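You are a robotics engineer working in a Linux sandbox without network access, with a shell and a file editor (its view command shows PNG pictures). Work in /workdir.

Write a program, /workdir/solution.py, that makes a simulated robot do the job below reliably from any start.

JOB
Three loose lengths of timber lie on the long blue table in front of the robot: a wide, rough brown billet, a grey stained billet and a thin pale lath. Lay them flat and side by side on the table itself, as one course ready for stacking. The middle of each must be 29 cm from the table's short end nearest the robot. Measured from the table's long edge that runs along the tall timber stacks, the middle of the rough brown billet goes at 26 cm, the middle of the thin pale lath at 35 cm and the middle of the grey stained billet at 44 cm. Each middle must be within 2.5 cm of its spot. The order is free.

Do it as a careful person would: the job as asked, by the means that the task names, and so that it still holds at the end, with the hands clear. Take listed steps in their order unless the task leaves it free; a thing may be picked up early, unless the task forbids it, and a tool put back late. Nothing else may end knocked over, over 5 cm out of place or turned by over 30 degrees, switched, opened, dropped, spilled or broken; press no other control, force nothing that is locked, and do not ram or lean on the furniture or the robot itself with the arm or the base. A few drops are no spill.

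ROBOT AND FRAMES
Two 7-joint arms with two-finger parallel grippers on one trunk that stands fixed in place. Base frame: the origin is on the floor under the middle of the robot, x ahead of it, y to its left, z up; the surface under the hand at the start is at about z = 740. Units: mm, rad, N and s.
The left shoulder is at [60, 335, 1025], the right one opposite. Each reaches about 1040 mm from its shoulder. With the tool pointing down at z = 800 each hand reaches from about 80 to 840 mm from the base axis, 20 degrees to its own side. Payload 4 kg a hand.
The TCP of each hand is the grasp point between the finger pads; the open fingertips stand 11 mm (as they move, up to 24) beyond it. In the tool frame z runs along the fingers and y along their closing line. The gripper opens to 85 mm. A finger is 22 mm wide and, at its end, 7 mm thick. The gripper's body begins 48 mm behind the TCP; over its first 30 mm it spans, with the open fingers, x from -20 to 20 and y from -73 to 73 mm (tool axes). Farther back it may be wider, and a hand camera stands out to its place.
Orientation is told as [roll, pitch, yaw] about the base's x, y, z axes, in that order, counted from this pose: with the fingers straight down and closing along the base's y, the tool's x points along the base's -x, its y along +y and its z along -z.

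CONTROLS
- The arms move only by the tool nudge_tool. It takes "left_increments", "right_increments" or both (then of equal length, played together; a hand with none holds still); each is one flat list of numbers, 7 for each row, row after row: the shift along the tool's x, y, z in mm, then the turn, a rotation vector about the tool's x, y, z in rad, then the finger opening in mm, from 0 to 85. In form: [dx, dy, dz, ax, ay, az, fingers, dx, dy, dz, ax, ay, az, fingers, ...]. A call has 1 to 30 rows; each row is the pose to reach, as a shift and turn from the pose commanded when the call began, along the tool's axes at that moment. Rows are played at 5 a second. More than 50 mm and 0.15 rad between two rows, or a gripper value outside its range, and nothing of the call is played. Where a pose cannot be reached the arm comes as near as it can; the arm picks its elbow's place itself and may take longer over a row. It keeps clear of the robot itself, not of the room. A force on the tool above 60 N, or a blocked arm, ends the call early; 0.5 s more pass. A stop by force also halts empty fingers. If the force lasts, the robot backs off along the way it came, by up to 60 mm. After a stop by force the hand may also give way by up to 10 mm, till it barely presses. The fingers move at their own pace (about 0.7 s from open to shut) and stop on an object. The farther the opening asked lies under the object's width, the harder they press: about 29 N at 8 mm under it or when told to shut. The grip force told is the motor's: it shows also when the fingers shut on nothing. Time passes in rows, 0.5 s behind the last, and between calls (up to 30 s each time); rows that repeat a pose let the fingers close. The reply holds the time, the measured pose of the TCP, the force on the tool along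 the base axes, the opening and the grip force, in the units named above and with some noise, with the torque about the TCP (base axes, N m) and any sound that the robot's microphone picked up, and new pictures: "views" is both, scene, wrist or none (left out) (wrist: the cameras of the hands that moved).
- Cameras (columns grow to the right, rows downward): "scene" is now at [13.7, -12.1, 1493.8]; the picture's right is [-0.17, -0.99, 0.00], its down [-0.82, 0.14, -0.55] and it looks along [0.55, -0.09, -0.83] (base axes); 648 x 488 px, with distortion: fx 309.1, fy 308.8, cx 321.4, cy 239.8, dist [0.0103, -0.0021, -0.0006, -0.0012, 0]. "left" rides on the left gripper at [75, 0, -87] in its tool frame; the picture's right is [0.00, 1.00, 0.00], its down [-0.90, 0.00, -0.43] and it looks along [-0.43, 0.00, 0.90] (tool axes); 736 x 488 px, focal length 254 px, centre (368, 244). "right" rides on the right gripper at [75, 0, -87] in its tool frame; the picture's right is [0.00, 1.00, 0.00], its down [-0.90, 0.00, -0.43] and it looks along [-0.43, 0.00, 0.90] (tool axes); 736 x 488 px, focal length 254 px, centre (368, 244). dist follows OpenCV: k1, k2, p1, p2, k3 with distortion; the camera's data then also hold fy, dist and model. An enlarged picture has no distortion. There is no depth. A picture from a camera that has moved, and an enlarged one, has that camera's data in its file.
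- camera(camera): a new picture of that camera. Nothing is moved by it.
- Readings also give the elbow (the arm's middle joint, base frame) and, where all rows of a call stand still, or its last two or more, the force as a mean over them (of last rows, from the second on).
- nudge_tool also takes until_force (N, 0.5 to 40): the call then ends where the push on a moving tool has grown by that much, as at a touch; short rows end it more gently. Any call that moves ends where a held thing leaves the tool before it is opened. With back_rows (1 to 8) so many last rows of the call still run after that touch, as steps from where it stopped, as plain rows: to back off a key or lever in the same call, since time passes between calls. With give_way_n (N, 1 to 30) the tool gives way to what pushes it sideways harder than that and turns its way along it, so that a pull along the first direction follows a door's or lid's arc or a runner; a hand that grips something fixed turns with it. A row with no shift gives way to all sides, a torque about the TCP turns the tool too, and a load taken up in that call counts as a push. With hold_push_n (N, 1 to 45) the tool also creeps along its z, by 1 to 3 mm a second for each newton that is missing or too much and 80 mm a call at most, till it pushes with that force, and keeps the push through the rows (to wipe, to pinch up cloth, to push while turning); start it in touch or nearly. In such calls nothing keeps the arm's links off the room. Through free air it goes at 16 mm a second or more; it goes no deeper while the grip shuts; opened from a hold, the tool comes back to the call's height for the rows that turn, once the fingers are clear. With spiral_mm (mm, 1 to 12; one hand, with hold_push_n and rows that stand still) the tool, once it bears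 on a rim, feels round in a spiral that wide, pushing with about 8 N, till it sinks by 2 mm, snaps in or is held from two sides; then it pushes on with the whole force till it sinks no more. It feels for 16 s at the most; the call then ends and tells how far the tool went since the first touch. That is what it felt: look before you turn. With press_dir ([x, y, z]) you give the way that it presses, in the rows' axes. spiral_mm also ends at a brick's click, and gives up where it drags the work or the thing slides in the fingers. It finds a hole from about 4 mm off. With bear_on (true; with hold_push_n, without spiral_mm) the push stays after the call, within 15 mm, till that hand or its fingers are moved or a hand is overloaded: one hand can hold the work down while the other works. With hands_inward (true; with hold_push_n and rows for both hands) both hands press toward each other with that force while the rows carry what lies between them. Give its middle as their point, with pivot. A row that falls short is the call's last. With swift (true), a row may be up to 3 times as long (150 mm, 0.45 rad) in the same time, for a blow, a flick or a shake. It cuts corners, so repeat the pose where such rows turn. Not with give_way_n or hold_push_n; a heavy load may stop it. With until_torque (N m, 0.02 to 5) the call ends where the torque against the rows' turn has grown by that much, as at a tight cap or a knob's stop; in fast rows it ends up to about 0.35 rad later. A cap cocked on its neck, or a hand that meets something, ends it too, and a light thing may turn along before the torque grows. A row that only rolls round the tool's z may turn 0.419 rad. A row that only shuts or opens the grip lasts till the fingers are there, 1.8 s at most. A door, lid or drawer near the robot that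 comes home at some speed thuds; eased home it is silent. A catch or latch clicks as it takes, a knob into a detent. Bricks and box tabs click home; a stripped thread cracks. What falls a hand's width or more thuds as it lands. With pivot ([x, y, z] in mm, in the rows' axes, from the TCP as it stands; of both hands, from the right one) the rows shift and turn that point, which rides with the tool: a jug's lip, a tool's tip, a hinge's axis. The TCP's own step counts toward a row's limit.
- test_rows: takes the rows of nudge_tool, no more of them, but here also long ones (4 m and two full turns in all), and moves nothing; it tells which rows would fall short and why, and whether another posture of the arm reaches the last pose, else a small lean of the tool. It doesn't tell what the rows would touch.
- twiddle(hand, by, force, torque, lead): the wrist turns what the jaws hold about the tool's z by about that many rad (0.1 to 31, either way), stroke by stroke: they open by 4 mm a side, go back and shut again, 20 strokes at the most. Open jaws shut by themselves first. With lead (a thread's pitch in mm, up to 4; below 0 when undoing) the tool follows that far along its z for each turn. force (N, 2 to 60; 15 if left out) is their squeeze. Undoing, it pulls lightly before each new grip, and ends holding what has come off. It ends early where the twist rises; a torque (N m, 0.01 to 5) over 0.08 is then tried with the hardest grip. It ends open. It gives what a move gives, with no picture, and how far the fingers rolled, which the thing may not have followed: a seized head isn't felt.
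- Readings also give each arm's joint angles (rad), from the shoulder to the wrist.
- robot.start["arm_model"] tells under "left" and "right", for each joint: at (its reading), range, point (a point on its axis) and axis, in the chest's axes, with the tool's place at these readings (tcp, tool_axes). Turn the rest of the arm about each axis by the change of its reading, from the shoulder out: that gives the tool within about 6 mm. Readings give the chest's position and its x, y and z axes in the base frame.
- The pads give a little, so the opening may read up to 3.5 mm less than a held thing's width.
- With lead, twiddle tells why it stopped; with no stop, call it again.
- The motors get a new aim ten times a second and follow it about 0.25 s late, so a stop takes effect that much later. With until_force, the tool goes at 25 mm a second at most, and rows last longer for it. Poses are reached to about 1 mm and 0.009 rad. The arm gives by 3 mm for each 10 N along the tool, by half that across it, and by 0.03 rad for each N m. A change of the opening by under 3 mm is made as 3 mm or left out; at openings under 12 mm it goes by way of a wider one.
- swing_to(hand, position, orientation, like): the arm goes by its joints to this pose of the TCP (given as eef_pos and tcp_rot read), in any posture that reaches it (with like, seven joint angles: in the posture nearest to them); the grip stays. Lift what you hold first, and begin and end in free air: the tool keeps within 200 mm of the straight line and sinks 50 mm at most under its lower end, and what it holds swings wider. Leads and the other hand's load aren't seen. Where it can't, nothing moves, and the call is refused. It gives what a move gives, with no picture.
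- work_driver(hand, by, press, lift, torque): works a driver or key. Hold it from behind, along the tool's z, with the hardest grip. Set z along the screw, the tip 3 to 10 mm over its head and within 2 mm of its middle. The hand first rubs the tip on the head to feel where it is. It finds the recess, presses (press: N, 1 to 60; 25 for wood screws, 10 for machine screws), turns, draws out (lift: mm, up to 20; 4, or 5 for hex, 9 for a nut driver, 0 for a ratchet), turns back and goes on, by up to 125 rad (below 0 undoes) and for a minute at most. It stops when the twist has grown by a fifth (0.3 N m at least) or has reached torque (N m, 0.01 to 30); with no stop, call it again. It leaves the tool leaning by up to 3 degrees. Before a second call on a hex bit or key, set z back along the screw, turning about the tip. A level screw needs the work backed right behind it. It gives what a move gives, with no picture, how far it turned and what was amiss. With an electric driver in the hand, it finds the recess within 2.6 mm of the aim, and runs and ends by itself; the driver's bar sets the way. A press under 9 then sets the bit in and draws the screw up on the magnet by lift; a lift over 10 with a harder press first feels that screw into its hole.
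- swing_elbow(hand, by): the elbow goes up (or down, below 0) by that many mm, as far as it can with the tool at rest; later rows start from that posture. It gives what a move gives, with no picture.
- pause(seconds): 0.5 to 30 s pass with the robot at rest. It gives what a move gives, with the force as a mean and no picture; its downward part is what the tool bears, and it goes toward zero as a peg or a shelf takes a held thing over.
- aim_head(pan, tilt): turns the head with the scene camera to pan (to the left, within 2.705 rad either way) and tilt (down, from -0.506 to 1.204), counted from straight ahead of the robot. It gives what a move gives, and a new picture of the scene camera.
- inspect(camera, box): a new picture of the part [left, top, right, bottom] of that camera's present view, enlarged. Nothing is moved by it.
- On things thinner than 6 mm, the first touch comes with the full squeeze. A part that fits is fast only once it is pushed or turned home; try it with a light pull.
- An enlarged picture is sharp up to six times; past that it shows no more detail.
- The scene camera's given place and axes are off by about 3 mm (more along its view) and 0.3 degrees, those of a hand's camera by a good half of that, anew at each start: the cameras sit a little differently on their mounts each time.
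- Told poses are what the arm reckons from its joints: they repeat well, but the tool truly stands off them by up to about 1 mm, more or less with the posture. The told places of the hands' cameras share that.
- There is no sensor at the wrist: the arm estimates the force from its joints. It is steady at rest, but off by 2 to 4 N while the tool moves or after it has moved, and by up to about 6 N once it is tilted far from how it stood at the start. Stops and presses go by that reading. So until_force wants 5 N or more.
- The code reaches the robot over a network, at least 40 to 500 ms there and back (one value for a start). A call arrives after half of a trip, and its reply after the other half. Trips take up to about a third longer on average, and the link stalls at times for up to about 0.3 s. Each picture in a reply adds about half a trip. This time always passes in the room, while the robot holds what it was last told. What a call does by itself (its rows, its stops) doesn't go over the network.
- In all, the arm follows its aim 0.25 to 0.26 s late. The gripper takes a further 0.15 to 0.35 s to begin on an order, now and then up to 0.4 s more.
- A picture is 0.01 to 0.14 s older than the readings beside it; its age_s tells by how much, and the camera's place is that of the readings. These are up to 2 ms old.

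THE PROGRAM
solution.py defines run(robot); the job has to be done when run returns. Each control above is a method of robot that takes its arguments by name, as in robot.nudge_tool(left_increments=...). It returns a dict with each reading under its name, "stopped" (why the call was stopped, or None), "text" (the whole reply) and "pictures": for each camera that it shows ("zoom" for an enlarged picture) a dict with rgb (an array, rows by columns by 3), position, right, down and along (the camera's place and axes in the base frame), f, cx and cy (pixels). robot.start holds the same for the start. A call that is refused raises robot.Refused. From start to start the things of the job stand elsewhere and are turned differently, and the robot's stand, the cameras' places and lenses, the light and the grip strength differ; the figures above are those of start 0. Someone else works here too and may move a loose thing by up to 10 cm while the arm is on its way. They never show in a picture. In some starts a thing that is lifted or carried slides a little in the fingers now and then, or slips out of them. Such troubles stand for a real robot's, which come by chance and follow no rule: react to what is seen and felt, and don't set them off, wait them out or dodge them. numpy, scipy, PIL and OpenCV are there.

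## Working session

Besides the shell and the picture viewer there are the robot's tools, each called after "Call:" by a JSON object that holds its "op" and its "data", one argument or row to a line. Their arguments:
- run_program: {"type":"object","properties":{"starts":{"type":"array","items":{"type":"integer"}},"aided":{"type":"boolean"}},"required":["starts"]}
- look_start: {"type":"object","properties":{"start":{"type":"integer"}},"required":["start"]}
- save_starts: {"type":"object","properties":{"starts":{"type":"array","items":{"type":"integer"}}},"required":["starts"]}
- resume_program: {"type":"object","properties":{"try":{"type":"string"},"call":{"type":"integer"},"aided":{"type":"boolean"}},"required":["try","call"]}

Start 0 reads:
time: 0.0
left_eef_pos: [520.9, 155.4, 969.2]
left_tcp_rot: [0.0, 0.0, -0.002]
left_ft_force: [0.0, 0.0, 0.0]
left_moment: [0.0, 0.0, 0.0]
left_opening: 85.2
left_grip_force: 0.0
left_joint angles: [-0.058, 0.6, -0.707, 1.433, 0.396, 1.253, 2.456]
left_elbow: [292.9, 349.9, 1374.0]
right_eef_pos: [547.2, -284.4, 955.7]
right_tcp_rot: [0.0, 0.0, 0.003]
right_ft_force: [0.0, 0.0, 0.0]
right_moment: [0.0, 0.0, 0.0]
right_opening: 85.2
right_grip_force: 0.0
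right_joint angles: [-0.525, 0.806, -1.194, 1.464, 0.752, 1.379, 2.442]
right_elbow: [313.9, -488.0, 1320.8]
chest position: [0.0, 0.0, 1024.8]
chest axes: [[1.0, 0.0, 0.0], [0.0, 1.0, 0.0], [0.0, 0.0, 1.0]]
head pan, tilt: [-0.171, 0.983]
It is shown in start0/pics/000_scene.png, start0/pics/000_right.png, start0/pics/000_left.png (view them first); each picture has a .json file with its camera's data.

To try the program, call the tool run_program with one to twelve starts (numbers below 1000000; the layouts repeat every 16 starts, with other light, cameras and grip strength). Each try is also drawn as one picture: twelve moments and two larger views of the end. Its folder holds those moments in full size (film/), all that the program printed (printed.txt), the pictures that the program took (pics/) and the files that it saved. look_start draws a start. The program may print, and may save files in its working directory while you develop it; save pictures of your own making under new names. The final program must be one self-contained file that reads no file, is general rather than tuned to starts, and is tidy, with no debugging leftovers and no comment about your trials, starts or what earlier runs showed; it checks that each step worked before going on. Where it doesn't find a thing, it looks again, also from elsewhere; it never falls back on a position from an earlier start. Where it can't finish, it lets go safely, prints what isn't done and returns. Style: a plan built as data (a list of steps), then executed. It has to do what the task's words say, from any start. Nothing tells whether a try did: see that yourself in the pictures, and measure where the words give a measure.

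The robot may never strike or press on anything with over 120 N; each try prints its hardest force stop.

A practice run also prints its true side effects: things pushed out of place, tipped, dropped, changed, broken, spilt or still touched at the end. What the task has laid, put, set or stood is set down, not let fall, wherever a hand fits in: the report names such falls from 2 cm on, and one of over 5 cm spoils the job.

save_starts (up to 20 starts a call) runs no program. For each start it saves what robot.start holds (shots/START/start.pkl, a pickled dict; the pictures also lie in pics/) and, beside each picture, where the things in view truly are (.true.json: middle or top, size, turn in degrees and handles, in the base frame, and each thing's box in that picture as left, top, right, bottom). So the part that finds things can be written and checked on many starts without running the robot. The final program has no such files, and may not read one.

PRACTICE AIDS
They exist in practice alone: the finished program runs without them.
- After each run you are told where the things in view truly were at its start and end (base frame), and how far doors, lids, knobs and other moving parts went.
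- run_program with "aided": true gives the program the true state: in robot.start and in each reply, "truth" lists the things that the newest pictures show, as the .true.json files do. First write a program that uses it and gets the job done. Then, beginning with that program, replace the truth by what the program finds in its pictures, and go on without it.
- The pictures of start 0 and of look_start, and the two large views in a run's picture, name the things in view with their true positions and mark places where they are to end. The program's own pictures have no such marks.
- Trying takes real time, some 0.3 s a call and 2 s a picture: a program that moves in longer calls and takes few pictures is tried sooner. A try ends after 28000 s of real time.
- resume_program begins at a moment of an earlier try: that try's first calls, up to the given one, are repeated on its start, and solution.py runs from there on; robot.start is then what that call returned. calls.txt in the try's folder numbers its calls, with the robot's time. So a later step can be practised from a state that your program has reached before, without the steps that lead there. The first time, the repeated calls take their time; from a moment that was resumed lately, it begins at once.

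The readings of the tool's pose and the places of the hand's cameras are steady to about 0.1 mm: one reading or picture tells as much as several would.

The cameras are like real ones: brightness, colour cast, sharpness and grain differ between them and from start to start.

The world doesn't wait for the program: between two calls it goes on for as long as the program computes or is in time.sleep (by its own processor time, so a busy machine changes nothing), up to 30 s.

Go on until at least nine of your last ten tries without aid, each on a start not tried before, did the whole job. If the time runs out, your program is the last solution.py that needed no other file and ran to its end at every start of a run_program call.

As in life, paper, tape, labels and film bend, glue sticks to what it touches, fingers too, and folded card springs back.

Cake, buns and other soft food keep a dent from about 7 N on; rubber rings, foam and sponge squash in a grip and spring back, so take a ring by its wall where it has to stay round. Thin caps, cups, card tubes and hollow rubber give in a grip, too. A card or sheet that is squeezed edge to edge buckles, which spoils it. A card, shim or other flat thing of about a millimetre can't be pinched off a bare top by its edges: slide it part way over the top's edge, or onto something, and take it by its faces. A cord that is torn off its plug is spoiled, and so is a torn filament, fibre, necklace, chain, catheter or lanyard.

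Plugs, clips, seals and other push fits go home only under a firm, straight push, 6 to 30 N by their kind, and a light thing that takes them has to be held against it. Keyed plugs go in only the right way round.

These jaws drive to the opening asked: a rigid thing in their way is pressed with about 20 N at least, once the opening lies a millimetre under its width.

```bash
cd /workdir; ls -laR . | head -50; cat start0/pics/*.json
```

```text
.:
total 16
drwxr-xr-x  4 agent agent 4096 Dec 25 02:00 .
drwxr-xr-x 22 root  root  4096 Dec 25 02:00 ..
drwxr-xr-x  2 agent agent 4096 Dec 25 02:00 pics
drwxr-xr-x  3 agent agent 4096 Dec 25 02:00 start0

./pics:
total 8
drwxr-xr-x 2 agent agent 4096 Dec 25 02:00 .
drwxr-xr-x 4 agent agent 4096 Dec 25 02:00 ..

./start0:
total 12
drwxr-xr-x 3 agent agent 4096 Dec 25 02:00 .
drwxr-xr-x 4 agent agent 4096 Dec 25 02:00 ..
drwxr-xr-x 2 agent agent 4096 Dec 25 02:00 pics

./start0/pics:
total 1368
drwxr-xr-x 2 agent agent   4096 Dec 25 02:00 .
drwxr-xr-x 3 agent agent   4096 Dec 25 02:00 ..
-rw-r--r-- 1 agent agent    193 Jan  1  1970 000_left.json
-rw-r--r-- 1 agent agent 470962 Jan  1  1970 000_left.png
-rw-r--r-- 1 agent agent    194 Jan  1  1970 000_right.json
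-rw-r--r-- 1 agent agent 418540 Jan  1  1970 000_right.png
-rw-r--r-- 1 agent agent    276 Jan  1  1970 000_scene.json
-rw-r--r-- 1 agent agent 483396 Jan  1  1970 000_scene.png
{"position": [446.2, 155.1, 1056.8], "right": [0.0007, 1.0, -0.0009], "down": [0.903, -0.0003, 0.4296], "along": [0.4296, -0.0011, -0.903], "f": 254.2, "cx": 368.0, "cy": 244.0, "age_s": 0.113}{"position": [473.0, -284.2, 1042.8], "right": [-0.003, 1.0, -0.0002], "down": [0.9028, 0.0028, 0.4299], "along": [0.4299, 0.0011, -0.9028], "f": 254.2, "cx": 368.0, "cy": 244.0, "age_s": 0.119}{"position": [13.7, -12.1, 1493.8], "right": [-0.1708, -0.9853, 0.0], "down": [-0.8199, 0.1421, -0.5547], "along": [0.5465, -0.0947, -0.8321], "f": 309.1, "cx": 321.4, "cy": 239.8, "fy": 308.8, "dist": [0.0103, -0.0021, -0.0006, -0.0012, 0], "model": "radial", "age_s": 0.108}
```

View /workdir/start0/pics/000_scene.png

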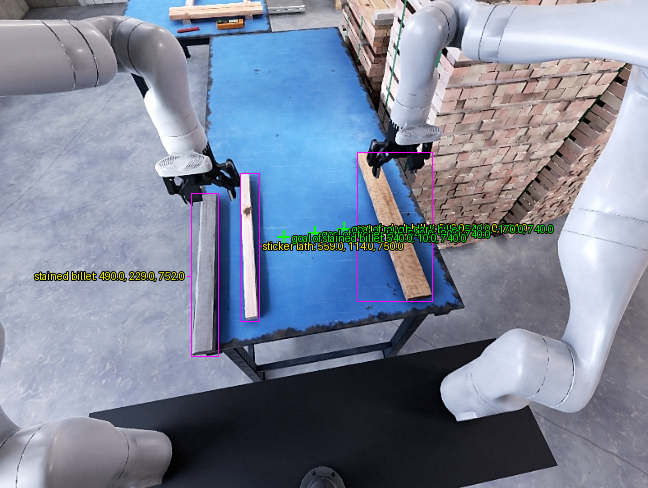

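View /workdir/start0/pics/000_right.png

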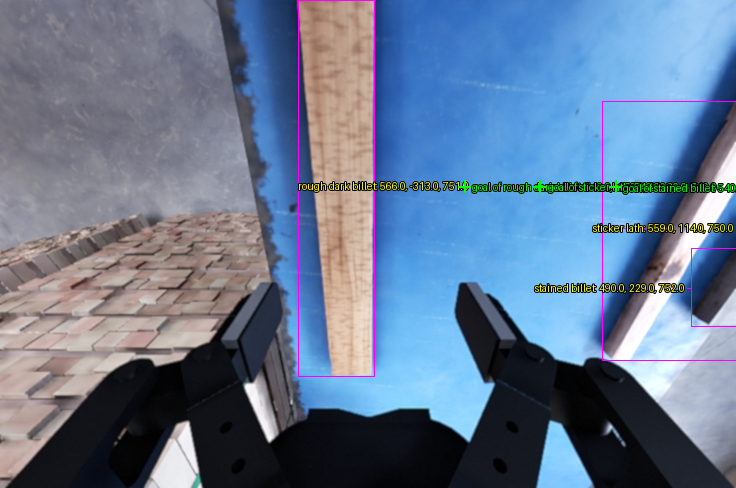

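View /workdir/start0/pics/000_left.png

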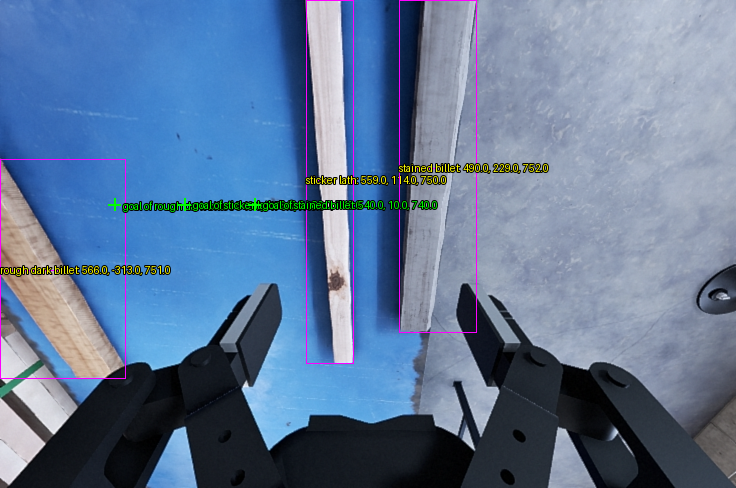

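Call:
{"op": "save_starts", "data": {
  "starts": [0,1,2,3,4,5,6,7,8,9,10,11,12,13,14,15]
}}

```text
shots/0: start.pkl, pics/000_scene.true.json, pics/000_right.true.json, pics/000_left.true.json
shots/1: start.pkl, pics/000_scene.true.json, pics/000_right.true.json, pics/000_left.true.json
shots/2: start.pkl, pics/000_scene.true.json, pics/000_right.true.json, pics/000_left.true.json
shots/3: start.pkl, pics/000_scene.true.json, pics/000_right.true.json, pics/000_left.true.json
shots/4: start.pkl, pics/000_scene.true.json, pics/000_right.true.json, pics/000_left.true.json
shots/5: start.pkl, pics/000_scene.true.json, pics/000_right.true.json, pics/000_left.true.json
shots/6: start.pkl, pics/000_scene.true.json, pics/000_right.true.json, pics/000_left.true.json
shots/7: start.pkl, pics/000_scene.true.json, pics/000_right.true.json, pics/000_left.true.json
shots/8: start.pkl, pics/000_scene.true.json, pics/000_right.true.json, pics/000_left.true.json
shots/9: start.pkl, pics/000_scene.true.json, pics/000_right.true.json, pics/000_left.true.json
shots/10: start.pkl, pics/000_scene.true.json, pics/000_right.true.json, pics/000_left.true.json
shots/11: start.pkl, pics/000_scene.true.json, pics/000_right.true.json, pics/000_left.true.json
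shots/12: start.pkl, pics/000_scene.true.json, pics/000_right.true.json, pics/000_left.true.json
shots/13: start.pkl, pics/000_scene.true.json, pics/000_right.true.json, pics/000_left.true.json
shots/14: start.pkl, pics/000_scene.true.json, pics/000_right.true.json, pics/000_left.true.json
shots/15: start.pkl, pics/000_scene.true.json, pics/000_right.true.json, pics/000_left.true.json
```

```bash
cd /workdir; cat shots/0/pics/000_scene.true.json; echo; cat shots/0/pics/000_left.true.json; echo; python3 -c "
import pickle,json
s=pickle.load(open('shots/0/start.pkl','rb'))
for k,v in s.items():
    if k=='pictures':
        for c,p in v.items(): print(c,{a:(b if a!='rgb' else b.shape) for a,b in p.items()})
    else: print(k,repr(v))
for i in range(16):
    t=json.load(open(f'shots/{i}/pics/000_scene.true.json'))
    s=pickle.load(open(f'shots/{i}/start.pkl','rb'))
    print(i,s['left_eef_pos'],s['right_eef_pos'],s['pictures']['scene']['position'], s.get('head pan, tilt'))
    print('   ',t)
"; nproc; python3 -c "import cv2,scipy,numpy;print(cv2.__version__,scipy.__version__,numpy.__version__)"
```

```text
{"time_s": 0.0, "things": [{"name": "rough dark billet", "centre": [566.0, -313.0, 751.0], "size": [65.0, 554.0, 22.0], "yaw": 90.0, "tilt": 0, "foot_top_z": [740.0, 762.0], "box": [357, 152, 432, 301]}, {"name": "far table top", "top": [420.0, -80.0, 740.0], "size": [640.0, 300.0], "yaw": 90.0}, {"name": "sticker lath", "centre": [559.0, 114.0, 750.0], "size": [30.0, 500.0, 20.0], "yaw": 90.0, "tilt": 0, "foot_top_z": [740.0, 760.0], "box": [240, 173, 259, 321]}, {"name": "stained billet", "centre": [490.0, 229.0, 752.0], "size": [50.0, 490.0, 24.0], "yaw": 90.0, "tilt": 0, "foot_top_z": [740.0, 764.0], "box": [191, 193, 218, 356]}]}
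{"time_s": 0.0, "things": [{"name": "rough dark billet", "centre": [566.0, -313.0, 751.0], "size": [65.0, 554.0, 22.0], "yaw": 90.0, "tilt": 0, "foot_top_z": [740.0, 762.0], "box": [0, 159, 125, 378]}, {"name": "far table top", "top": [420.0, -80.0, 740.0], "size": [640.0, 300.0], "yaw": 90.0}, {"name": "sticker lath", "centre": [559.0, 114.0, 750.0], "size": [30.0, 500.0, 20.0], "yaw": 90.0, "tilt": 0, "foot_top_z": [740.0, 760.0], "box": [306, 0, 353, 363]}, {"name": "stained billet", "centre": [490.0, 229.0, 752.0], "size": [50.0, 490.0, 24.0], "yaw": 90.0, "tilt": 0, "foot_top_z": [740.0, 764.0], "box": [399, 0, 476, 332]}]}
stopped None
text 'time: 0.0\nleft_eef_pos: [520.9, 155.4, 969.2]\nleft_tcp_rot: [0.0, 0.0, -0.002]\nleft_ft_force: [0.0, 0.0, 0.0]\nleft_moment: [0.0, 0.0, 0.0]\nleft_opening: 85.2\nleft_grip_force: 0.0\nleft_joint angles: [-0.058, 0.6, -0.707, 1.433, 0.396, 1.253, 2.456]\nleft_elbow: [292.9, 349.9, 1374.0]\nright_eef_pos: [547.2, -284.4, 955.7]\nright_tcp_rot: [0.0, 0.0, 0.003]\nright_ft_force: [0.0, 0.0, 0.0]\nright_moment: [0.0, 0.0, 0.0]\nright_opening: 85.2\nright_grip_force: 0.0\nright_joint angles: [-0.525, 0.806, -1.194, 1.464, 0.752, 1.379, 2.442]\nright_elbow: [313.9, -488.0, 1320.8]\nchest position: [0.0, 0.0, 1024.8]\nchest axes: [[1.0, 0.0, 0.0], [0.0, 1.0, 0.0], [0.0, 0.0, 1.0]]\nhead pan, tilt: [-0.171, 0.983]'
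time 0.0
left_eef_pos [520.9, 155.4, 969.2]
left_tcp_rot [0.0, 0.0, -0.002]
left_ft_force [0.0, 0.0, 0.0]
left_moment [0.0, 0.0, 0.0]
left_opening 85.2
left_grip_force 0.0
left_joint angles [-0.058, 0.6, -0.707, 1.433, 0.396, 1.253, 2.456]
left_elbow [292.9, 349.9, 1374.0]
right_eef_pos [547.2, -284.4, 955.7]
right_tcp_rot [0.0, 0.0, 0.003]
right_ft_force [0.0, 0.0, 0.0]
right_moment [0.0, 0.0, 0.0]
right_opening 85.2
right_grip_force 0.0
right_joint angles [-0.525, 0.806, -1.194, 1.464, 0.752, 1.379, 2.442]
right_elbow [313.9, -488.0, 1320.8]
chest position [0.0, 0.0, 1024.8]
chest axes [[1.0, 0.0, 0.0], [0.0, 1.0, 0.0], [0.0, 0.0, 1.0]]
head pan, tilt [-0.171, 0.983]
scene {'position': array([  13.7,  -12.1, 1493.8]), 'right': array([-0.1708, -0.9853,  0.    ]), 'down': array([-0.8199,  0.1421, -0.5547]), 'along': array([ 0.5465, -0.0947, -0.8321]), 'f': 309.1, 'cx': 321.4, 'cy': 239.8, 'fy': 308.8, 'dist': array([ 0.0103, -0.0021, -0.0006, -0.0012,  0.    ]), 'model': 'radial', 'age_s': 0.108, 'rgb': (488, 648, 3)}
right {'position': array([ 473. , -284.2, 1042.8]), 'right': array([-3.e-03,  1.e+00, -2.e-04]), 'down': array([0.9028, 0.0028, 0.4299]), 'along': array([ 0.4299,  0.0011, -0.9028]), 'f': 254.2, 'cx': 368.0, 'cy': 244.0, 'age_s': 0.119, 'rgb': (488, 736, 3)}
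left {'position': array([ 446.2,  155.1, 1056.8]), 'right': array([ 7.e-04,  1.e+00, -9.e-04]), 'down': array([ 9.030e-01, -3.000e-04,  4.296e-01]), 'along': array([ 0.4296, -0.0011, -0.903 ]), 'f': 254.2, 'cx': 368.0, 'cy': 244.0, 'age_s': 0.113, 'rgb': (488, 736, 3)}
arm_model {'left': {'at': [-0.05672, 0.59987, -0.70738, 1.43344, 0.39619, 1.2535, 2.45498], 'range': [[-3.05433, 3.05433], [-2.19911, 2.19911], [-3.05433, 3.05433], [0.03491, 2.53073], [-3.05433, 3.05433], [-2.04204, 2.04204], [-3.05433, 3.05433]], 'point': [[60.0, 330.0, -128.4], [59.7, 335.4, 0.0], [177.9, 348.5, 173.6], [293.3, 350.2, 349.6], [443.2, 219.4, 286.9], [520.9, 155.4, 253.9], [520.7, 155.3, 86.4]], 'axis': [[0.0, 0.0, -1.0], [-0.0567, 0.9984, 0.0], [0.5636, 0.032, 0.8254], [0.4924, 0.7893, -0.3669], [0.7341, -0.6031, -0.312], [0.6347, 0.7727, -0.0002], [-0.0002, -0.0001, -1.0]], 'slides': [False, False, False, False, False, False, False], 'tcp': [520.7, 155.3, -55.6], 'tool_axes': [[-1.0, 0.0011, 0.0002], [0.0011, 1.0, -0.0001], [-0.0002, -0.0001, -1.0]]}, 'right': {'at': [-0.52569, 0.80547, -1.19381, 1.46416, 0.75171, 1.37916, 2.44224], 'range': [[-3.05433, 3.05433], [-2.19911, 2.19911], [-3.05433, 3.05433], [0.03491, 2.53073], [-3.05433, 3.05433], [-2.04204, 2.04204], [-3.05433, 3.05433]], 'point': [[60.0, -330.0, -128.4], [57.3, -334.7, 0.0], [185.3, -416.3, 145.7], [314.2, -488.3, 295.8], [468.1, -352.1, 260.4], [547.4, -284.8, 240.2], [547.3, -284.6, 72.8]], 'axis': [[0.0, 0.0, 1.0], [0.5017, 0.865, 0.0], [-0.6238, 0.3618, -0.6928], [-0.3725, 0.6416, 0.6705], [-0.7496, -0.6339, 0.1902], [-0.6457, 0.7636, 0.0001], [-0.0001, -0.0002, 1.0]], 'slides': [False, False, False, False, False, False, False], 'tcp': [547.3, -284.6, -69.3], 'tool_axes': [[-1.0, -0.0026, -0.0001], [-0.0026, 1.0, 0.0002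], [0.0001, 0.0002, -1.0]]}}
0 [520.9, 155.4, 969.2] [547.2, -284.4, 955.7] [  13.7  -12.1 1493.8] [-0.171, 0.983]
    {'time_s': 0.0, 'things': [{'name': 'rough dark billet', 'centre': [566.0, -313.0, 751.0], 'size': [65.0, 554.0, 22.0], 'yaw': 90.0, 'tilt': 0, 'foot_top_z': [740.0, 762.0], 'box': [357, 152, 432, 301]}, {'name': 'far table top', 'top': [420.0, -80.0, 740.0], 'size': [640.0, 300.0], 'yaw': 90.0}, {'name': 'sticker lath', 'centre': [559.0, 114.0, 750.0], 'size': [30.0, 500.0, 20.0], 'yaw': 90.0, 'tilt': 0, 'foot_top_z': [740.0, 760.0], 'box': [240, 173, 259, 321]}, {'name': 'stained billet', 'centre': [490.0, 229.0, 752.0], 'size': [50.0, 490.0, 24.0], 'yaw': 90.0, 'tilt': 0, 'foot_top_z': [740.0, 764.0], 'box': [191, 193, 218, 356]}]}
1 [484.1, 246.9, 991.4] [542.5, -212.9, 946.5] [   5.7    8.3 1484. ] [0.133, 1.119]
    {'time_s': 0.0, 'things': [{'name': 'rough dark billet', 'centre': [451.0, -235.0, 751.0], 'size': [65.0, 554.0, 22.0], 'yaw': 90.0, 'tilt': 0, 'foot_top_z': [740.0, 762.0], 'box': [414, 148, 444, 325]}, {'name': 'far table top', 'top': [420.0, 20.0, 740.0], 'size': [640.0, 300.0], 'yaw': 90.0}, {'name': 'sticker lath', 'centre': [444.0, 192.0, 750.0], 'size': [30.0, 500.0, 20.0], 'yaw': 90.0, 'tilt': 0, 'foot_top_z': [740.0, 760.0], 'box': [255, 144, 299, 294]}, {'name': 'stained billet', 'centre': [486.0, 328.0, 752.0], 'size': [50.0, 490.0, 24.0], 'yaw': 90.0, 'tilt': 0, 'foot_top_z': [740.0, 764.0], 'box': [205, 130, 263, 271]}]}
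2 [525.1, 342.4, 974.7] [534.4, -98.4, 970.0] [  12.3   -3.6 1491.2] [-0.054, 1.019]
    {'time_s': 0.0, 'things': [{'name': 'rough dark billet', 'centre': [485.0, -147.0, 751.0], 'size': [65.0, 554.0, 22.0], 'yaw': 90.0, 'tilt': 0, 'foot_top_z': [740.0, 762.0], 'box': [344, 160, 394, 337]}, {'name': 'far table top', 'top': [420.0, 20.0, 740.0], 'size': [640.0, 300.0], 'yaw': 90.0}, {'name': 'sticker lath', 'centre': [426.0, 174.0, 750.0], 'size': [30.0, 500.0, 20.0], 'yaw': 90.0, 'tilt': 0, 'foot_top_z': [740.0, 760.0], 'box': [231, 184, 258, 359]}, {'name': 'stained billet', 'centre': [528.0, 313.0, 752.0], 'size': [50.0, 490.0, 24.0], 'yaw': 90.0, 'tilt': 0, 'foot_top_z': [740.0, 764.0], 'box': [172, 161, 219, 315]}]}
3 [484.8, 245.8, 1039.4] [524.8, -141.6, 1018.6] [ 9.4000e+00 -4.0000e-01  1.4881e+03] [-0.005, 1.066]
    {'time_s': 0.0, 'things': [{'name': 'rough dark billet', 'centre': [559.0, -281.0, 751.0], 'size': [65.0, 554.0, 22.0], 'yaw': 90.0, 'tilt': 0, 'foot_top_z': [740.0, 762.0], 'box': [399, 124, 456, 291]}, {'name': 'far table top', 'top': [420.0, 20.0, 740.0], 'size': [640.0, 300.0], 'yaw': 90.0}, {'name': 'sticker lath', 'centre': [561.0, 231.0, 750.0], 'size': [30.0, 500.0, 20.0], 'yaw': 90.0, 'tilt': 0, 'foot_top_z': [740.0, 760.0], 'box': [217, 126, 252, 280]}, {'name': 'stained billet', 'centre': [465.0, 320.0, 752.0], 'size': [50.0, 490.0, 24.0], 'yaw': 90.0, 'tilt': 0, 'foot_top_z': [740.0, 764.0], 'box': [167, 149, 222, 318]}]}
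4 [522.2, 151.5, 940.7] [563.3, -376.8, 943.9] [   9.3  -26.3 1493.3] [-0.384, 0.99]
    {'time_s': 0.0, 'things': [{'name': 'rough dark billet', 'centre': [526.0, -335.0, 751.0], 'size': [65.0, 554.0, 22.0], 'yaw': 90.0, 'tilt': 0, 'foot_top_z': [740.0, 762.0], 'box': [312, 160, 399, 289]}, {'name': 'far table top', 'top': [420.0, -80.0, 740.0], 'size': [640.0, 300.0], 'yaw': 90.0}, {'name': 'sticker lath', 'centre': [557.0, 44.0, 750.0], 'size': [30.0, 500.0, 20.0], 'yaw': 90.0, 'tilt': 0, 'foot_top_z': [740.0, 760.0], 'box': [219, 188, 266, 317]}, {'name': 'stained billet', 'centre': [574.0, 206.0, 752.0], 'size': [50.0, 490.0, 24.0], 'yaw': 90.0, 'tilt': 0, 'foot_top_z': [740.0, 764.0], 'box': [173, 202, 210, 333]}]}
5 [497.7, 218.2, 994.2] [443.7, -120.9, 1037.6] [ 1.7900e+01 -1.0000e+00  1.4977e+03] [-0.014, 0.929]
    {'time_s': 0.0, 'things': [{'name': 'rough dark billet', 'centre': [546.0, -299.0, 751.0], 'size': [65.0, 554.0, 22.0], 'yaw': 90.0, 'tilt': 0, 'foot_top_z': [740.0, 762.0], 'box': [407, 174, 470, 352]}, {'name': 'far table top', 'top': [470.0, 20.0, 740.0], 'size': [640.0, 300.0], 'yaw': 90.0}, {'name': 'sticker lath', 'centre': [748.0, 200.0, 750.0], 'size': [30.0, 500.0, 20.0], 'yaw': 90.0, 'tilt': 0, 'foot_top_z': [740.0, 760.0], 'box': [234, 141, 264, 268]}, {'name': 'stained billet', 'centre': [626.0, 328.0, 752.0], 'size': [50.0, 490.0, 24.0], 'yaw': 90.0, 'tilt': 0, 'foot_top_z': [740.0, 764.0], 'box': [169, 172, 224, 310]}]}
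6 [495.3, 223.3, 977.5] [502.8, -206.1, 1008.8] [   5.1  -16.7 1486.1] [-0.267, 1.096]
    {'time_s': 0.0, 'things': [{'name': 'rough dark billet', 'centre': [603.0, -329.0, 751.0], 'size': [65.0, 554.0, 22.0], 'yaw': 90.0, 'tilt': 0, 'foot_top_z': [740.0, 762.0], 'box': [333, 119, 403, 240]}, {'name': 'far table top', 'top': [470.0, -30.0, 740.0], 'size': [640.0, 300.0], 'yaw': 90.0}, {'name': 'sticker lath', 'centre': [532.0, 179.0, 750.0], 'size': [30.0, 500.0, 20.0], 'yaw': 90.0, 'tilt': 0, 'foot_top_z': [740.0, 760.0], 'box': [203, 156, 230, 296]}, {'name': 'stained billet', 'centre': [606.0, 275.0, 752.0], 'size': [50.0, 490.0, 24.0], 'yaw': 90.0, 'tilt': 0, 'foot_top_z': [740.0, 764.0], 'box': [171, 146, 196, 278]}]}
7 [521.8, 151.0, 1034.1] [522.1, -268.5, 970.3] [  15.1    5.6 1494.5] [0.079, 0.974]
    {'time_s': 0.0, 'things': [{'name': 'rough dark billet', 'centre': [451.0, -178.0, 751.0], 'size': [65.0, 554.0, 22.0], 'yaw': 90.0, 'tilt': 0, 'foot_top_z': [740.0, 762.0], 'box': [375, 198, 407, 351]}, {'name': 'far table top', 'top': [420.0, -80.0, 740.0], 'size': [640.0, 300.0], 'yaw': 90.0}, {'name': 'sticker lath', 'centre': [483.0, 6.0, 750.0], 'size': [30.0, 500.0, 20.0], 'yaw': 90.0, 'tilt': 0, 'foot_top_z': [740.0, 760.0], 'box': [323, 195, 340, 324]}, {'name': 'stained billet', 'centre': [535.0, 223.0, 752.0], 'size': [50.0, 490.0, 24.0], 'yaw': 90.0, 'tilt': 0, 'foot_top_z': [740.0, 764.0], 'box': [250, 182, 290, 300]}]}
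8 [506.9, 196.5, 1021.6] [522.4, -149.7, 969.8] [  10.2  -11.  1489.9] [-0.166, 1.04]
    {'time_s': 0.0, 'things': [{'name': 'rough dark billet', 'centre': [529.0, -245.0, 751.0], 'size': [65.0, 554.0, 22.0], 'yaw': 90.0, 'tilt': 0, 'foot_top_z': [740.0, 762.0], 'box': [341, 134, 416, 302]}, {'name': 'far table top', 'top': [420.0, -30.0, 740.0], 'size': [640.0, 300.0], 'yaw': 90.0}, {'name': 'sticker lath', 'centre': [506.0, 145.0, 750.0], 'size': [30.0, 500.0, 20.0], 'yaw': 90.0, 'tilt': 0, 'foot_top_z': [740.0, 760.0], 'box': [219, 157, 238, 327]}, {'name': 'stained billet', 'centre': [578.0, 273.0, 752.0], 'size': [50.0, 490.0, 24.0], 'yaw': 90.0, 'tilt': 0, 'foot_top_z': [740.0, 764.0], 'box': [161, 144, 191, 304]}]}
9 [506.4, 196.7, 981.7] [506.9, -195.0, 962.5] [  15.4    2.6 1494.6] [0.037, 0.97]
    {'time_s': 0.0, 'things': [{'name': 'rough dark billet', 'centre': [485.0, -208.0, 751.0], 'size': [65.0, 554.0, 22.0], 'yaw': 90.0, 'tilt': 0, 'foot_top_z': [740.0, 762.0], 'box': [389, 175, 442, 371]}, {'name': 'far table top', 'top': [420.0, -30.0, 740.0], 'size': [640.0, 300.0], 'yaw': 90.0}, {'name': 'sticker lath', 'centre': [547.0, 124.0, 750.0], 'size': [30.0, 500.0, 20.0], 'yaw': 90.0, 'tilt': 0, 'foot_top_z': [740.0, 760.0], 'box': [265, 165, 295, 325]}, {'name': 'stained billet', 'centre': [505.0, 266.0, 752.0], 'size': [50.0, 490.0, 24.0], 'yaw': 90.0, 'tilt': 0, 'foot_top_z': [740.0, 764.0], 'box': [193, 173, 250, 340]}]}
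10 [560.0, 283.6, 961.4] [506.7, -195.8, 1029.7] [   3.1    6.9 1482.8] [0.117, 1.152]
    {'time_s': 0.0, 'things': [{'name': 'rough dark billet', 'centre': [470.0, -274.0, 751.0], 'size': [65.0, 554.0, 22.0], 'yaw': 90.0, 'tilt': 0, 'foot_top_z': [740.0, 762.0], 'box': [431, 120, 468, 309]}, {'name': 'far table top', 'top': [370.0, -30.0, 740.0], 'size': [640.0, 300.0], 'yaw': 90.0}, {'name': 'sticker lath', 'centre': [505.0, 181.0, 750.0], 'size': [30.0, 500.0, 20.0], 'yaw': 90.0, 'tilt': 0, 'foot_top_z': [740.0, 760.0], 'box': [256, 106, 299, 262]}, {'name': 'stained billet', 'centre': [498.0, 279.0, 752.0], 'size': [50.0, 490.0, 24.0], 'yaw': 90.0, 'tilt': 0, 'foot_top_z': [740.0, 764.0], 'box': [213, 105, 270, 259]}]}
11 [534.9, 294.2, 955.8] [522.0, -149.1, 991.9] [  10.3   -2.1 1489. ] [-0.031, 1.052]
    {'time_s': 0.0, 'things': [{'name': 'rough dark billet', 'centre': [566.0, -209.0, 751.0], 'size': [65.0, 554.0, 22.0], 'yaw': 90.0, 'tilt': 0, 'foot_top_z': [740.0, 762.0], 'box': [362, 144, 404, 283]}, {'name': 'far table top', 'top': [420.0, -30.0, 740.0], 'size': [640.0, 300.0], 'yaw': 90.0}, {'name': 'sticker lath', 'centre': [525.0, 164.0, 750.0], 'size': [30.0, 500.0, 20.0], 'yaw': 90.0, 'tilt': 0, 'foot_top_z': [740.0, 760.0], 'box': [252, 157, 274, 292]}, {'name': 'stained billet', 'centre': [482.0, 269.0, 752.0], 'size': [50.0, 490.0, 24.0], 'yaw': 90.0, 'tilt': 0, 'foot_top_z': [740.0, 764.0], 'box': [207, 167, 246, 307]}]}
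12 [471.9, 269.8, 1000.1] [447.1, -105.8, 1050.6] [   5.5   -7.4 1484.9] [-0.119, 1.117]
    {'time_s': 0.0, 'things': [{'name': 'rough dark billet', 'centre': [529.0, -273.0, 751.0], 'size': [65.0, 554.0, 22.0], 'yaw': 90.0, 'tilt': 0, 'foot_top_z': [740.0, 762.0], 'box': [371, 107, 435, 273]}, {'name': 'far table top', 'top': [420.0, 20.0, 740.0], 'size': [640.0, 300.0], 'yaw': 90.0}, {'name': 'sticker lath', 'centre': [578.0, 152.0, 750.0], 'size': [30.0, 500.0, 20.0], 'yaw': 90.0, 'tilt': 0, 'foot_top_z': [740.0, 760.0], 'box': [236, 109, 251, 263]}, {'name': 'stained billet', 'centre': [474.0, 315.0, 752.0], 'size': [50.0, 490.0, 24.0], 'yaw': 90.0, 'tilt': 0, 'foot_top_z': [740.0, 764.0], 'box': [160, 139, 196, 310]}]}
13 [528.6, 336.4, 990.0] [522.0, -151.5, 1035.2] [  13.     5.1 1492. ] [0.073, 1.007]
    {'time_s': 0.0, 'things': [{'name': 'rough dark billet', 'centre': [471.0, -146.0, 751.0], 'size': [65.0, 554.0, 22.0], 'yaw': 90.0, 'tilt': 0, 'foot_top_z': [740.0, 762.0], 'box': [375, 172, 410, 357]}, {'name': 'far table top', 'top': [420.0, -30.0, 740.0], 'size': [640.0, 300.0], 'yaw': 90.0}, {'name': 'sticker lath', 'centre': [494.0, 204.0, 750.0], 'size': [30.0, 500.0, 20.0], 'yaw': 90.0, 'tilt': 0, 'foot_top_z': [740.0, 760.0], 'box': [239, 168, 282, 323]}, {'name': 'stained billet', 'centre': [429.0, 260.0, 752.0], 'size': [50.0, 490.0, 24.0], 'yaw': 90.0, 'tilt': 0, 'foot_top_z': [740.0, 764.0], 'box': [205, 182, 264, 347]}]}
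14 [530.8, 263.3, 943.4] [532.5, -112.1, 946.4] [ 1.8600e+01 -1.4000e+00  1.4986e+03] [-0.017, 0.918]
    {'time_s': 0.0, 'things': [{'name': 'rough dark billet', 'centre': [605.0, -214.0, 751.0], 'size': [65.0, 554.0, 22.0], 'yaw': 90.0, 'tilt': 0, 'foot_top_z': [740.0, 762.0], 'box': [374, 184, 420, 325]}, {'name': 'far table top', 'top': [470.0, 20.0, 740.0], 'size': [640.0, 300.0], 'yaw': 90.0}, {'name': 'sticker lath', 'centre': [586.0, 235.0, 750.0], 'size': [30.0, 500.0, 20.0], 'yaw': 90.0, 'tilt': 0, 'foot_top_z': [740.0, 760.0], 'box': [215, 181, 252, 325]}, {'name': 'stained billet', 'centre': [485.0, 312.0, 752.0], 'size': [50.0, 490.0, 24.0], 'yaw': 90.0, 'tilt': 0, 'foot_top_z': [740.0, 764.0], 'box': [168, 203, 226, 366]}]}
15 [512.2, 182.1, 991.8] [580.7, -236.7, 958.2] [  14.4  -12.9 1492.4] [-0.182, 0.983]
    {'time_s': 0.0, 'things': [{'name': 'rough dark billet', 'centre': [526.0, -323.0, 751.0], 'size': [65.0, 554.0, 22.0], 'yaw': 90.0, 'tilt': 0, 'foot_top_z': [740.0, 762.0], 'box': [359, 157, 438, 311]}, {'name': 'far table top', 'top': [420.0, -30.0, 740.0], 'size': [640.0, 300.0], 'yaw': 90.0}, {'name': 'sticker lath', 'centre': [567.0, 113.0, 750.0], 'size': [30.0, 500.0, 20.0], 'yaw': 90.0, 'tilt': 0, 'foot_top_z': [740.0, 760.0], 'box': [238, 171, 258, 314]}, {'name': 'stained billet', 'centre': [431.0, 267.0, 752.0], 'size': [50.0, 490.0, 24.0], 'yaw': 90.0, 'tilt': 0, 'foot_top_z': [740.0, 764.0], 'box': [173, 207, 204, 381]}]}
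2
4.12.0 1.16.1 2.3.5
```

```bash
cd /workdir; mkdir -p my; python3 -c "
from PIL import Image
for k in range(4):
    W=Image.new('RGB',(648*2,488*2))
    for j in range(4):
        W.paste(Image.open(f'shots/{k*4+j}/pics/000_scene.png'),((j%2)*648,(j//2)*488))
    W.save(f'my/scenes{k}.png')
"
```

```text
(no output)
```

View /workdir/my/scenes0.png

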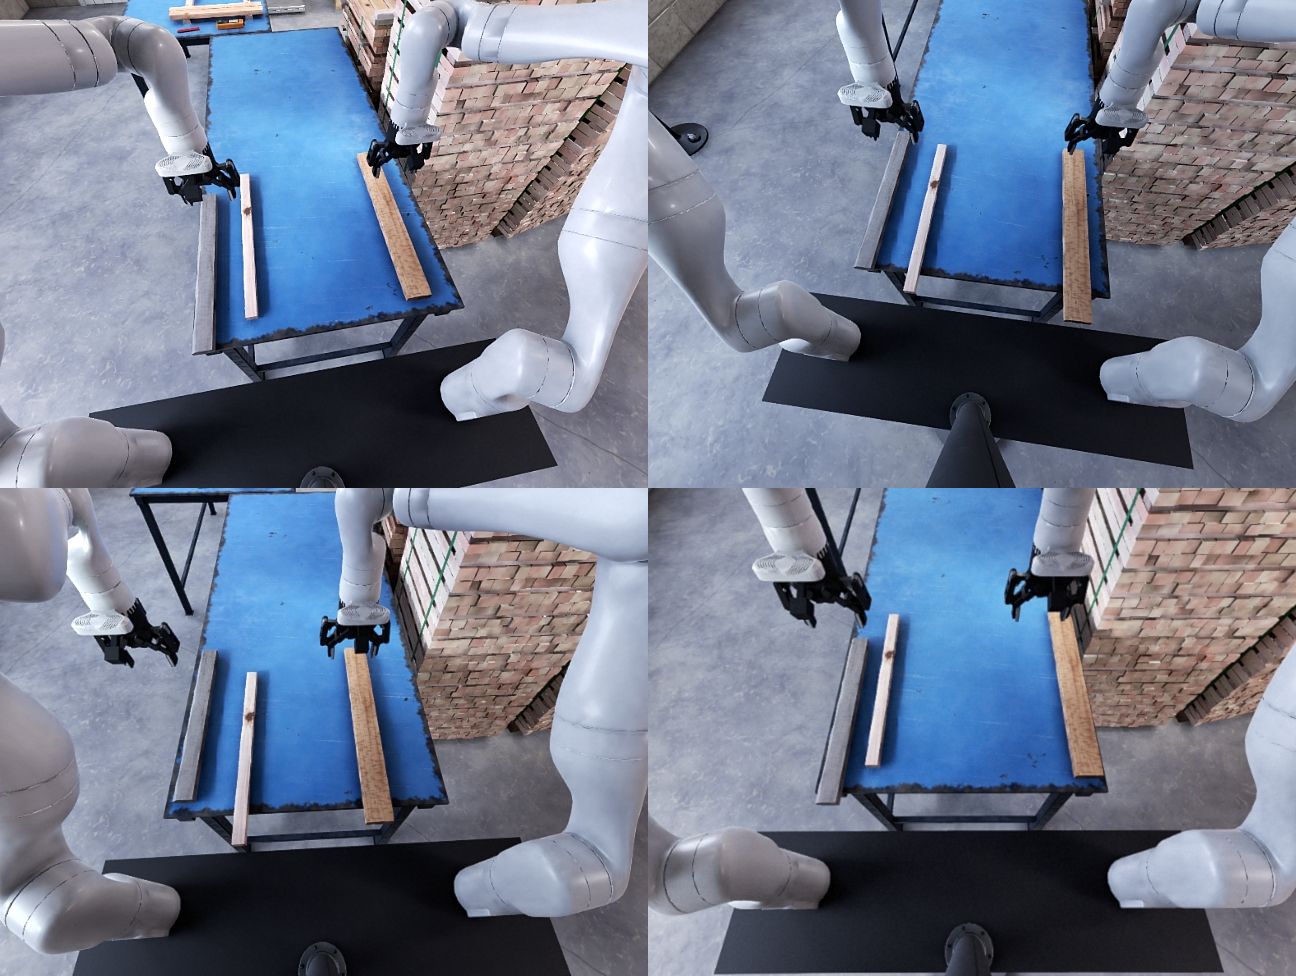

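View /workdir/my/scenes1.png

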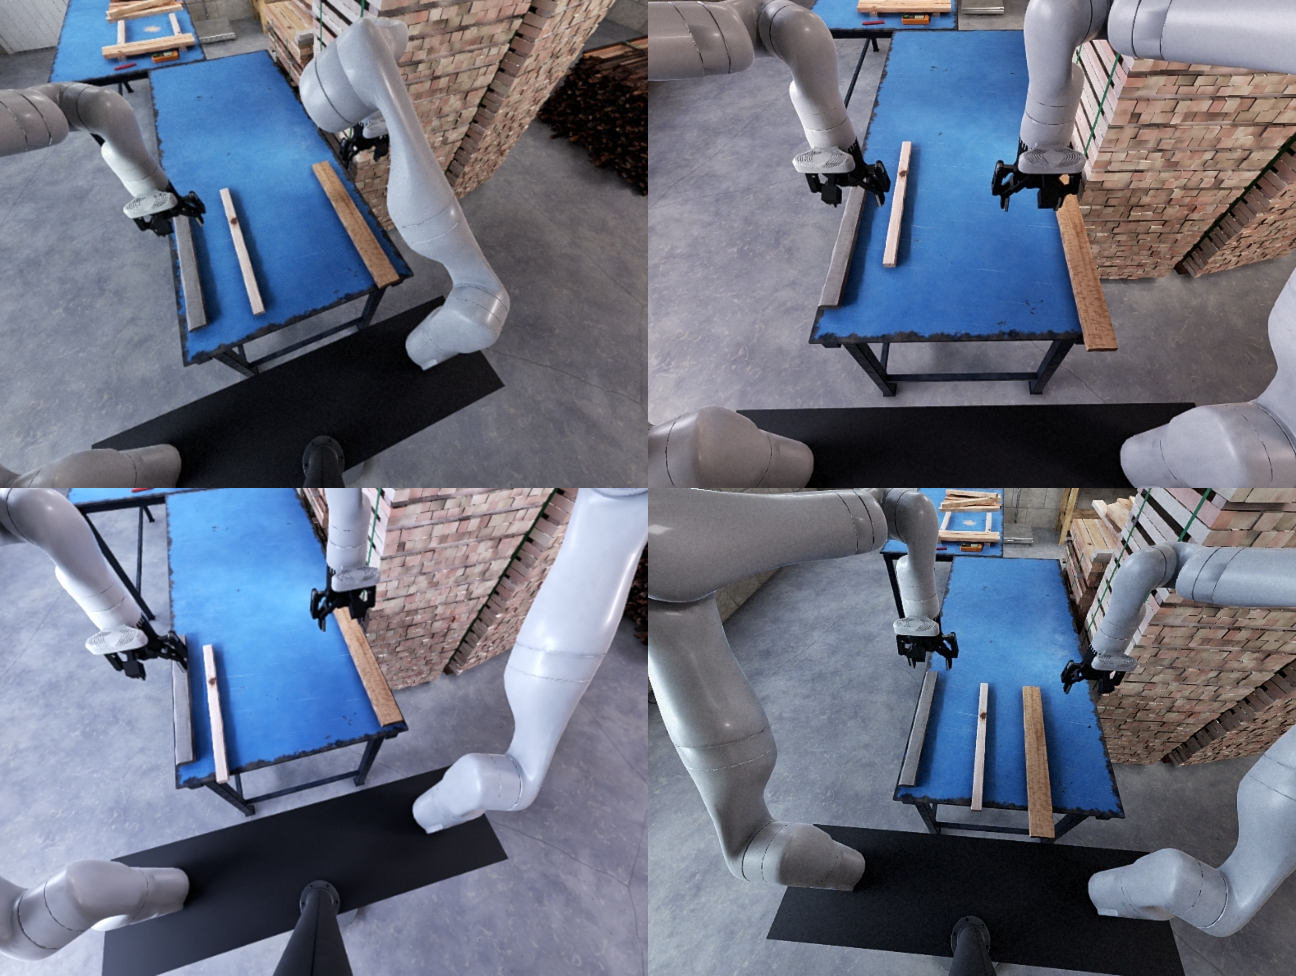

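View /workdir/my/scenes2.png

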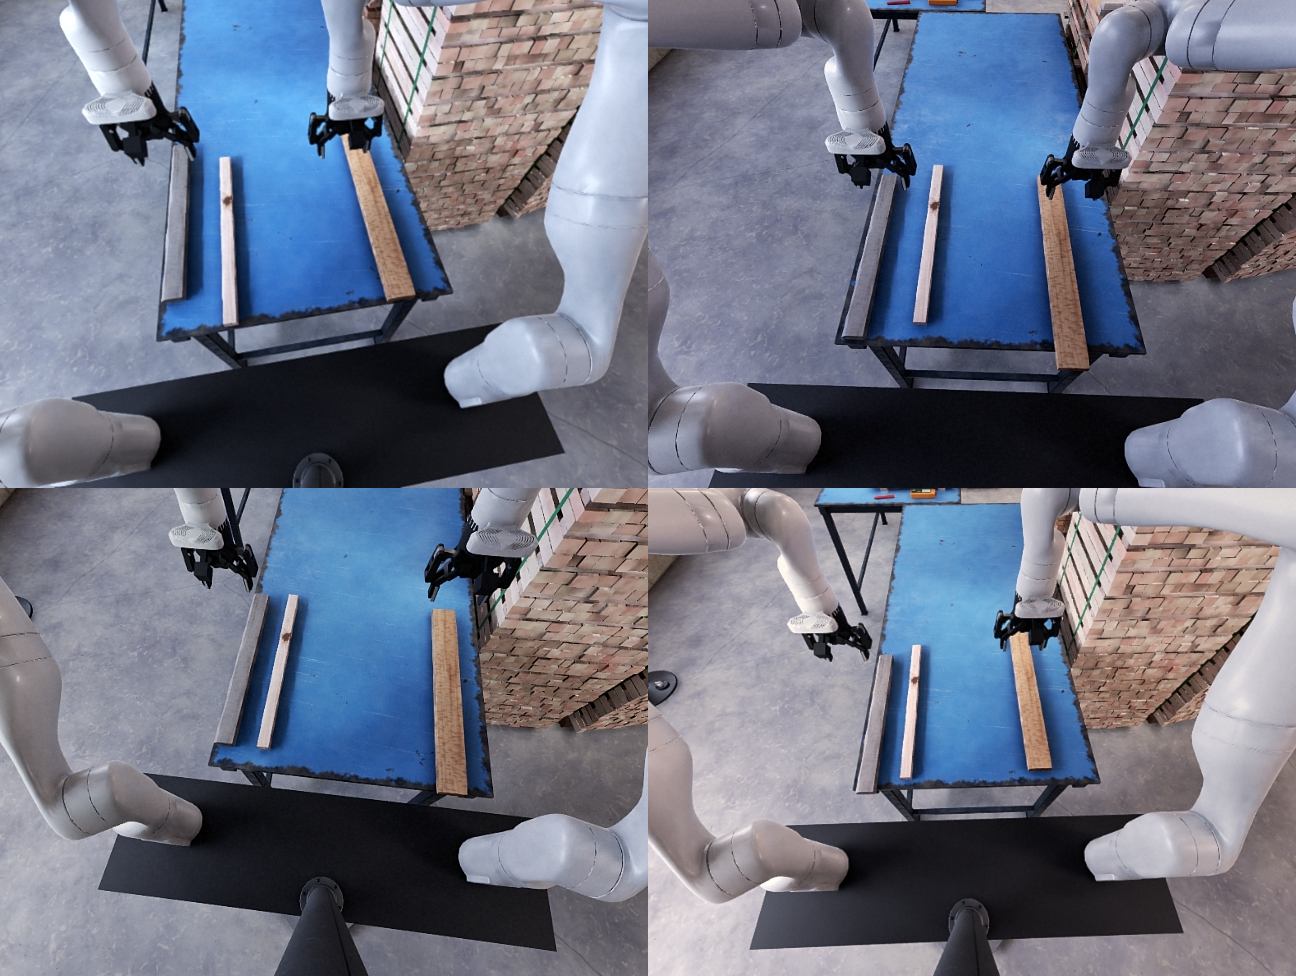

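View /workdir/my/scenes3.png

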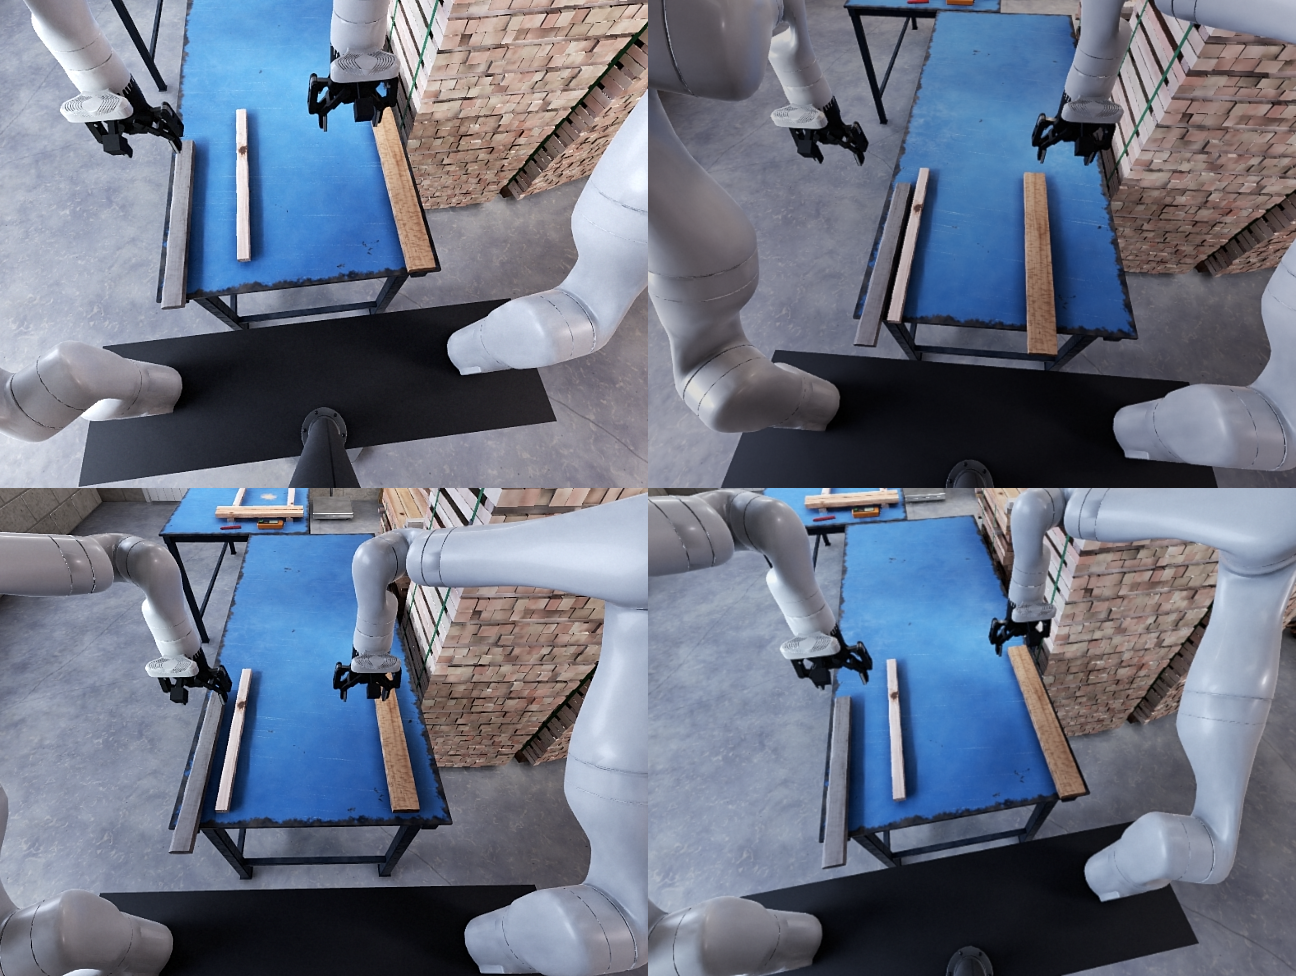

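```bash
cd /workdir; cat > solution.py <<'EOF'
import numpy as np
from scipy.spatial.transform import Rotation as Rot
R0=np.diag([-1.,1,-1])
class Bot:
    def __init__(s,robot): s.r=robot; s.last=robot.start; s.open={'left':85,'right':85}
    def pose(s,h):
        return np.array(s.last[h+'_eef_pos'],float), Rot.from_euler('xyz',s.last[h+'_tcp_rot']).as_matrix()@R0
    def rows(s,h,p,yaw,op,n):
        p0,R=s.pose(h); R1=Rot.from_euler('z',yaw).as_matrix()@R0
        d=R.T@(np.array(p)-p0); rv=Rot.from_matrix(R.T@R1).as_rotvec()
        out=[]
        for i in range(1,n+1): out+=list(d*i/n)+list(rv*i/n)+[op]
        return [float(v) for v in out]
    def move(s,goals,step=40,**kw):
        n=max(max(1,int(np.ceil(np.linalg.norm(np.array(g[0])-s.pose(h)[0])/step))) for h,g in goals.items())
        a={h+'_increments':s.rows(h,*g,n) for h,g in goals.items()}
        s.last=s.r.nudge_tool(**a,**kw)
        print('>>',goals,kw); print('   ',s.last['stopped'],s.last['time'],[(k,s.last[k]) for h in goals for k in (h+'_eef_pos',h+'_tcp_rot',h+'_ft_force',h+'_moment',h+'_opening',h+'_grip_force',h+'_elbow')])
        return s.last
def run(robot):
    b=Bot(robot)
    T={t['name']:t for t in (robot.start['truth'] if isinstance(robot.start['truth'],list) else robot.start['truth']['things'])}
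    print(T)
    b.move({'left':([420,520,1020],0,85),'right':([420,-540,1020],0,85)})
    r=robot.aim_head(pan=0,tilt=1.0); print(r['text'])
    r=robot.inspect(camera='scene',box=[150,100,520,380]); print(r['text']); print({k:v if k!='rgb' else v.shape for k,v in r['pictures']['zoom'].items()})
    r=robot.inspect(camera='scene',box=[180,260,340,380])
    r=robot.inspect(camera='scene',box=[380,260,540,380])
    top=T['far table top']['top']; gx=top[0]-170+290; ey=top[1]-350
    for name,h,off in (('sticker lath','left',350),('stained billet','left',440),('rough dark billet','right',260)):
        c=T[name]['centre']; w=T[name]['size'][0]
        b.move({h:([c[0],c[1],950],0,85)},views='both')
        op=min(85,w+24)
        b.move({h:([c[0],c[1],860],0,op)},views='both')
        r=b.move({h:([c[0],c[1],800],0,op)},views='both')
        print(r.get('truth'))
        b.move({h:([c[0],c[1],767],0,op)},step=10,until_force=8,views='wrist')
        b.move({h:([c[0],c[1],767],0,0)},views='wrist')
        b.move({h:([c[0],c[1],795],0,0)},step=10,views='both')
        b.move({h:([gx,ey+off,795],0,0)},step=25,views='both')
        b.move({h:([gx,ey+off,762],0,0)},step=4,until_force=8,views='wrist')
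        p=b.pose(h)[0]
        b.move({h:(p,0,op)})
        b.move({h:([gx,ey+off,950],0,op)},views='both')
        b.move({h:([420,520 if h=='left' else -540,1020],0,85)},views='scene')
EOF
```

```text
(no output)
```

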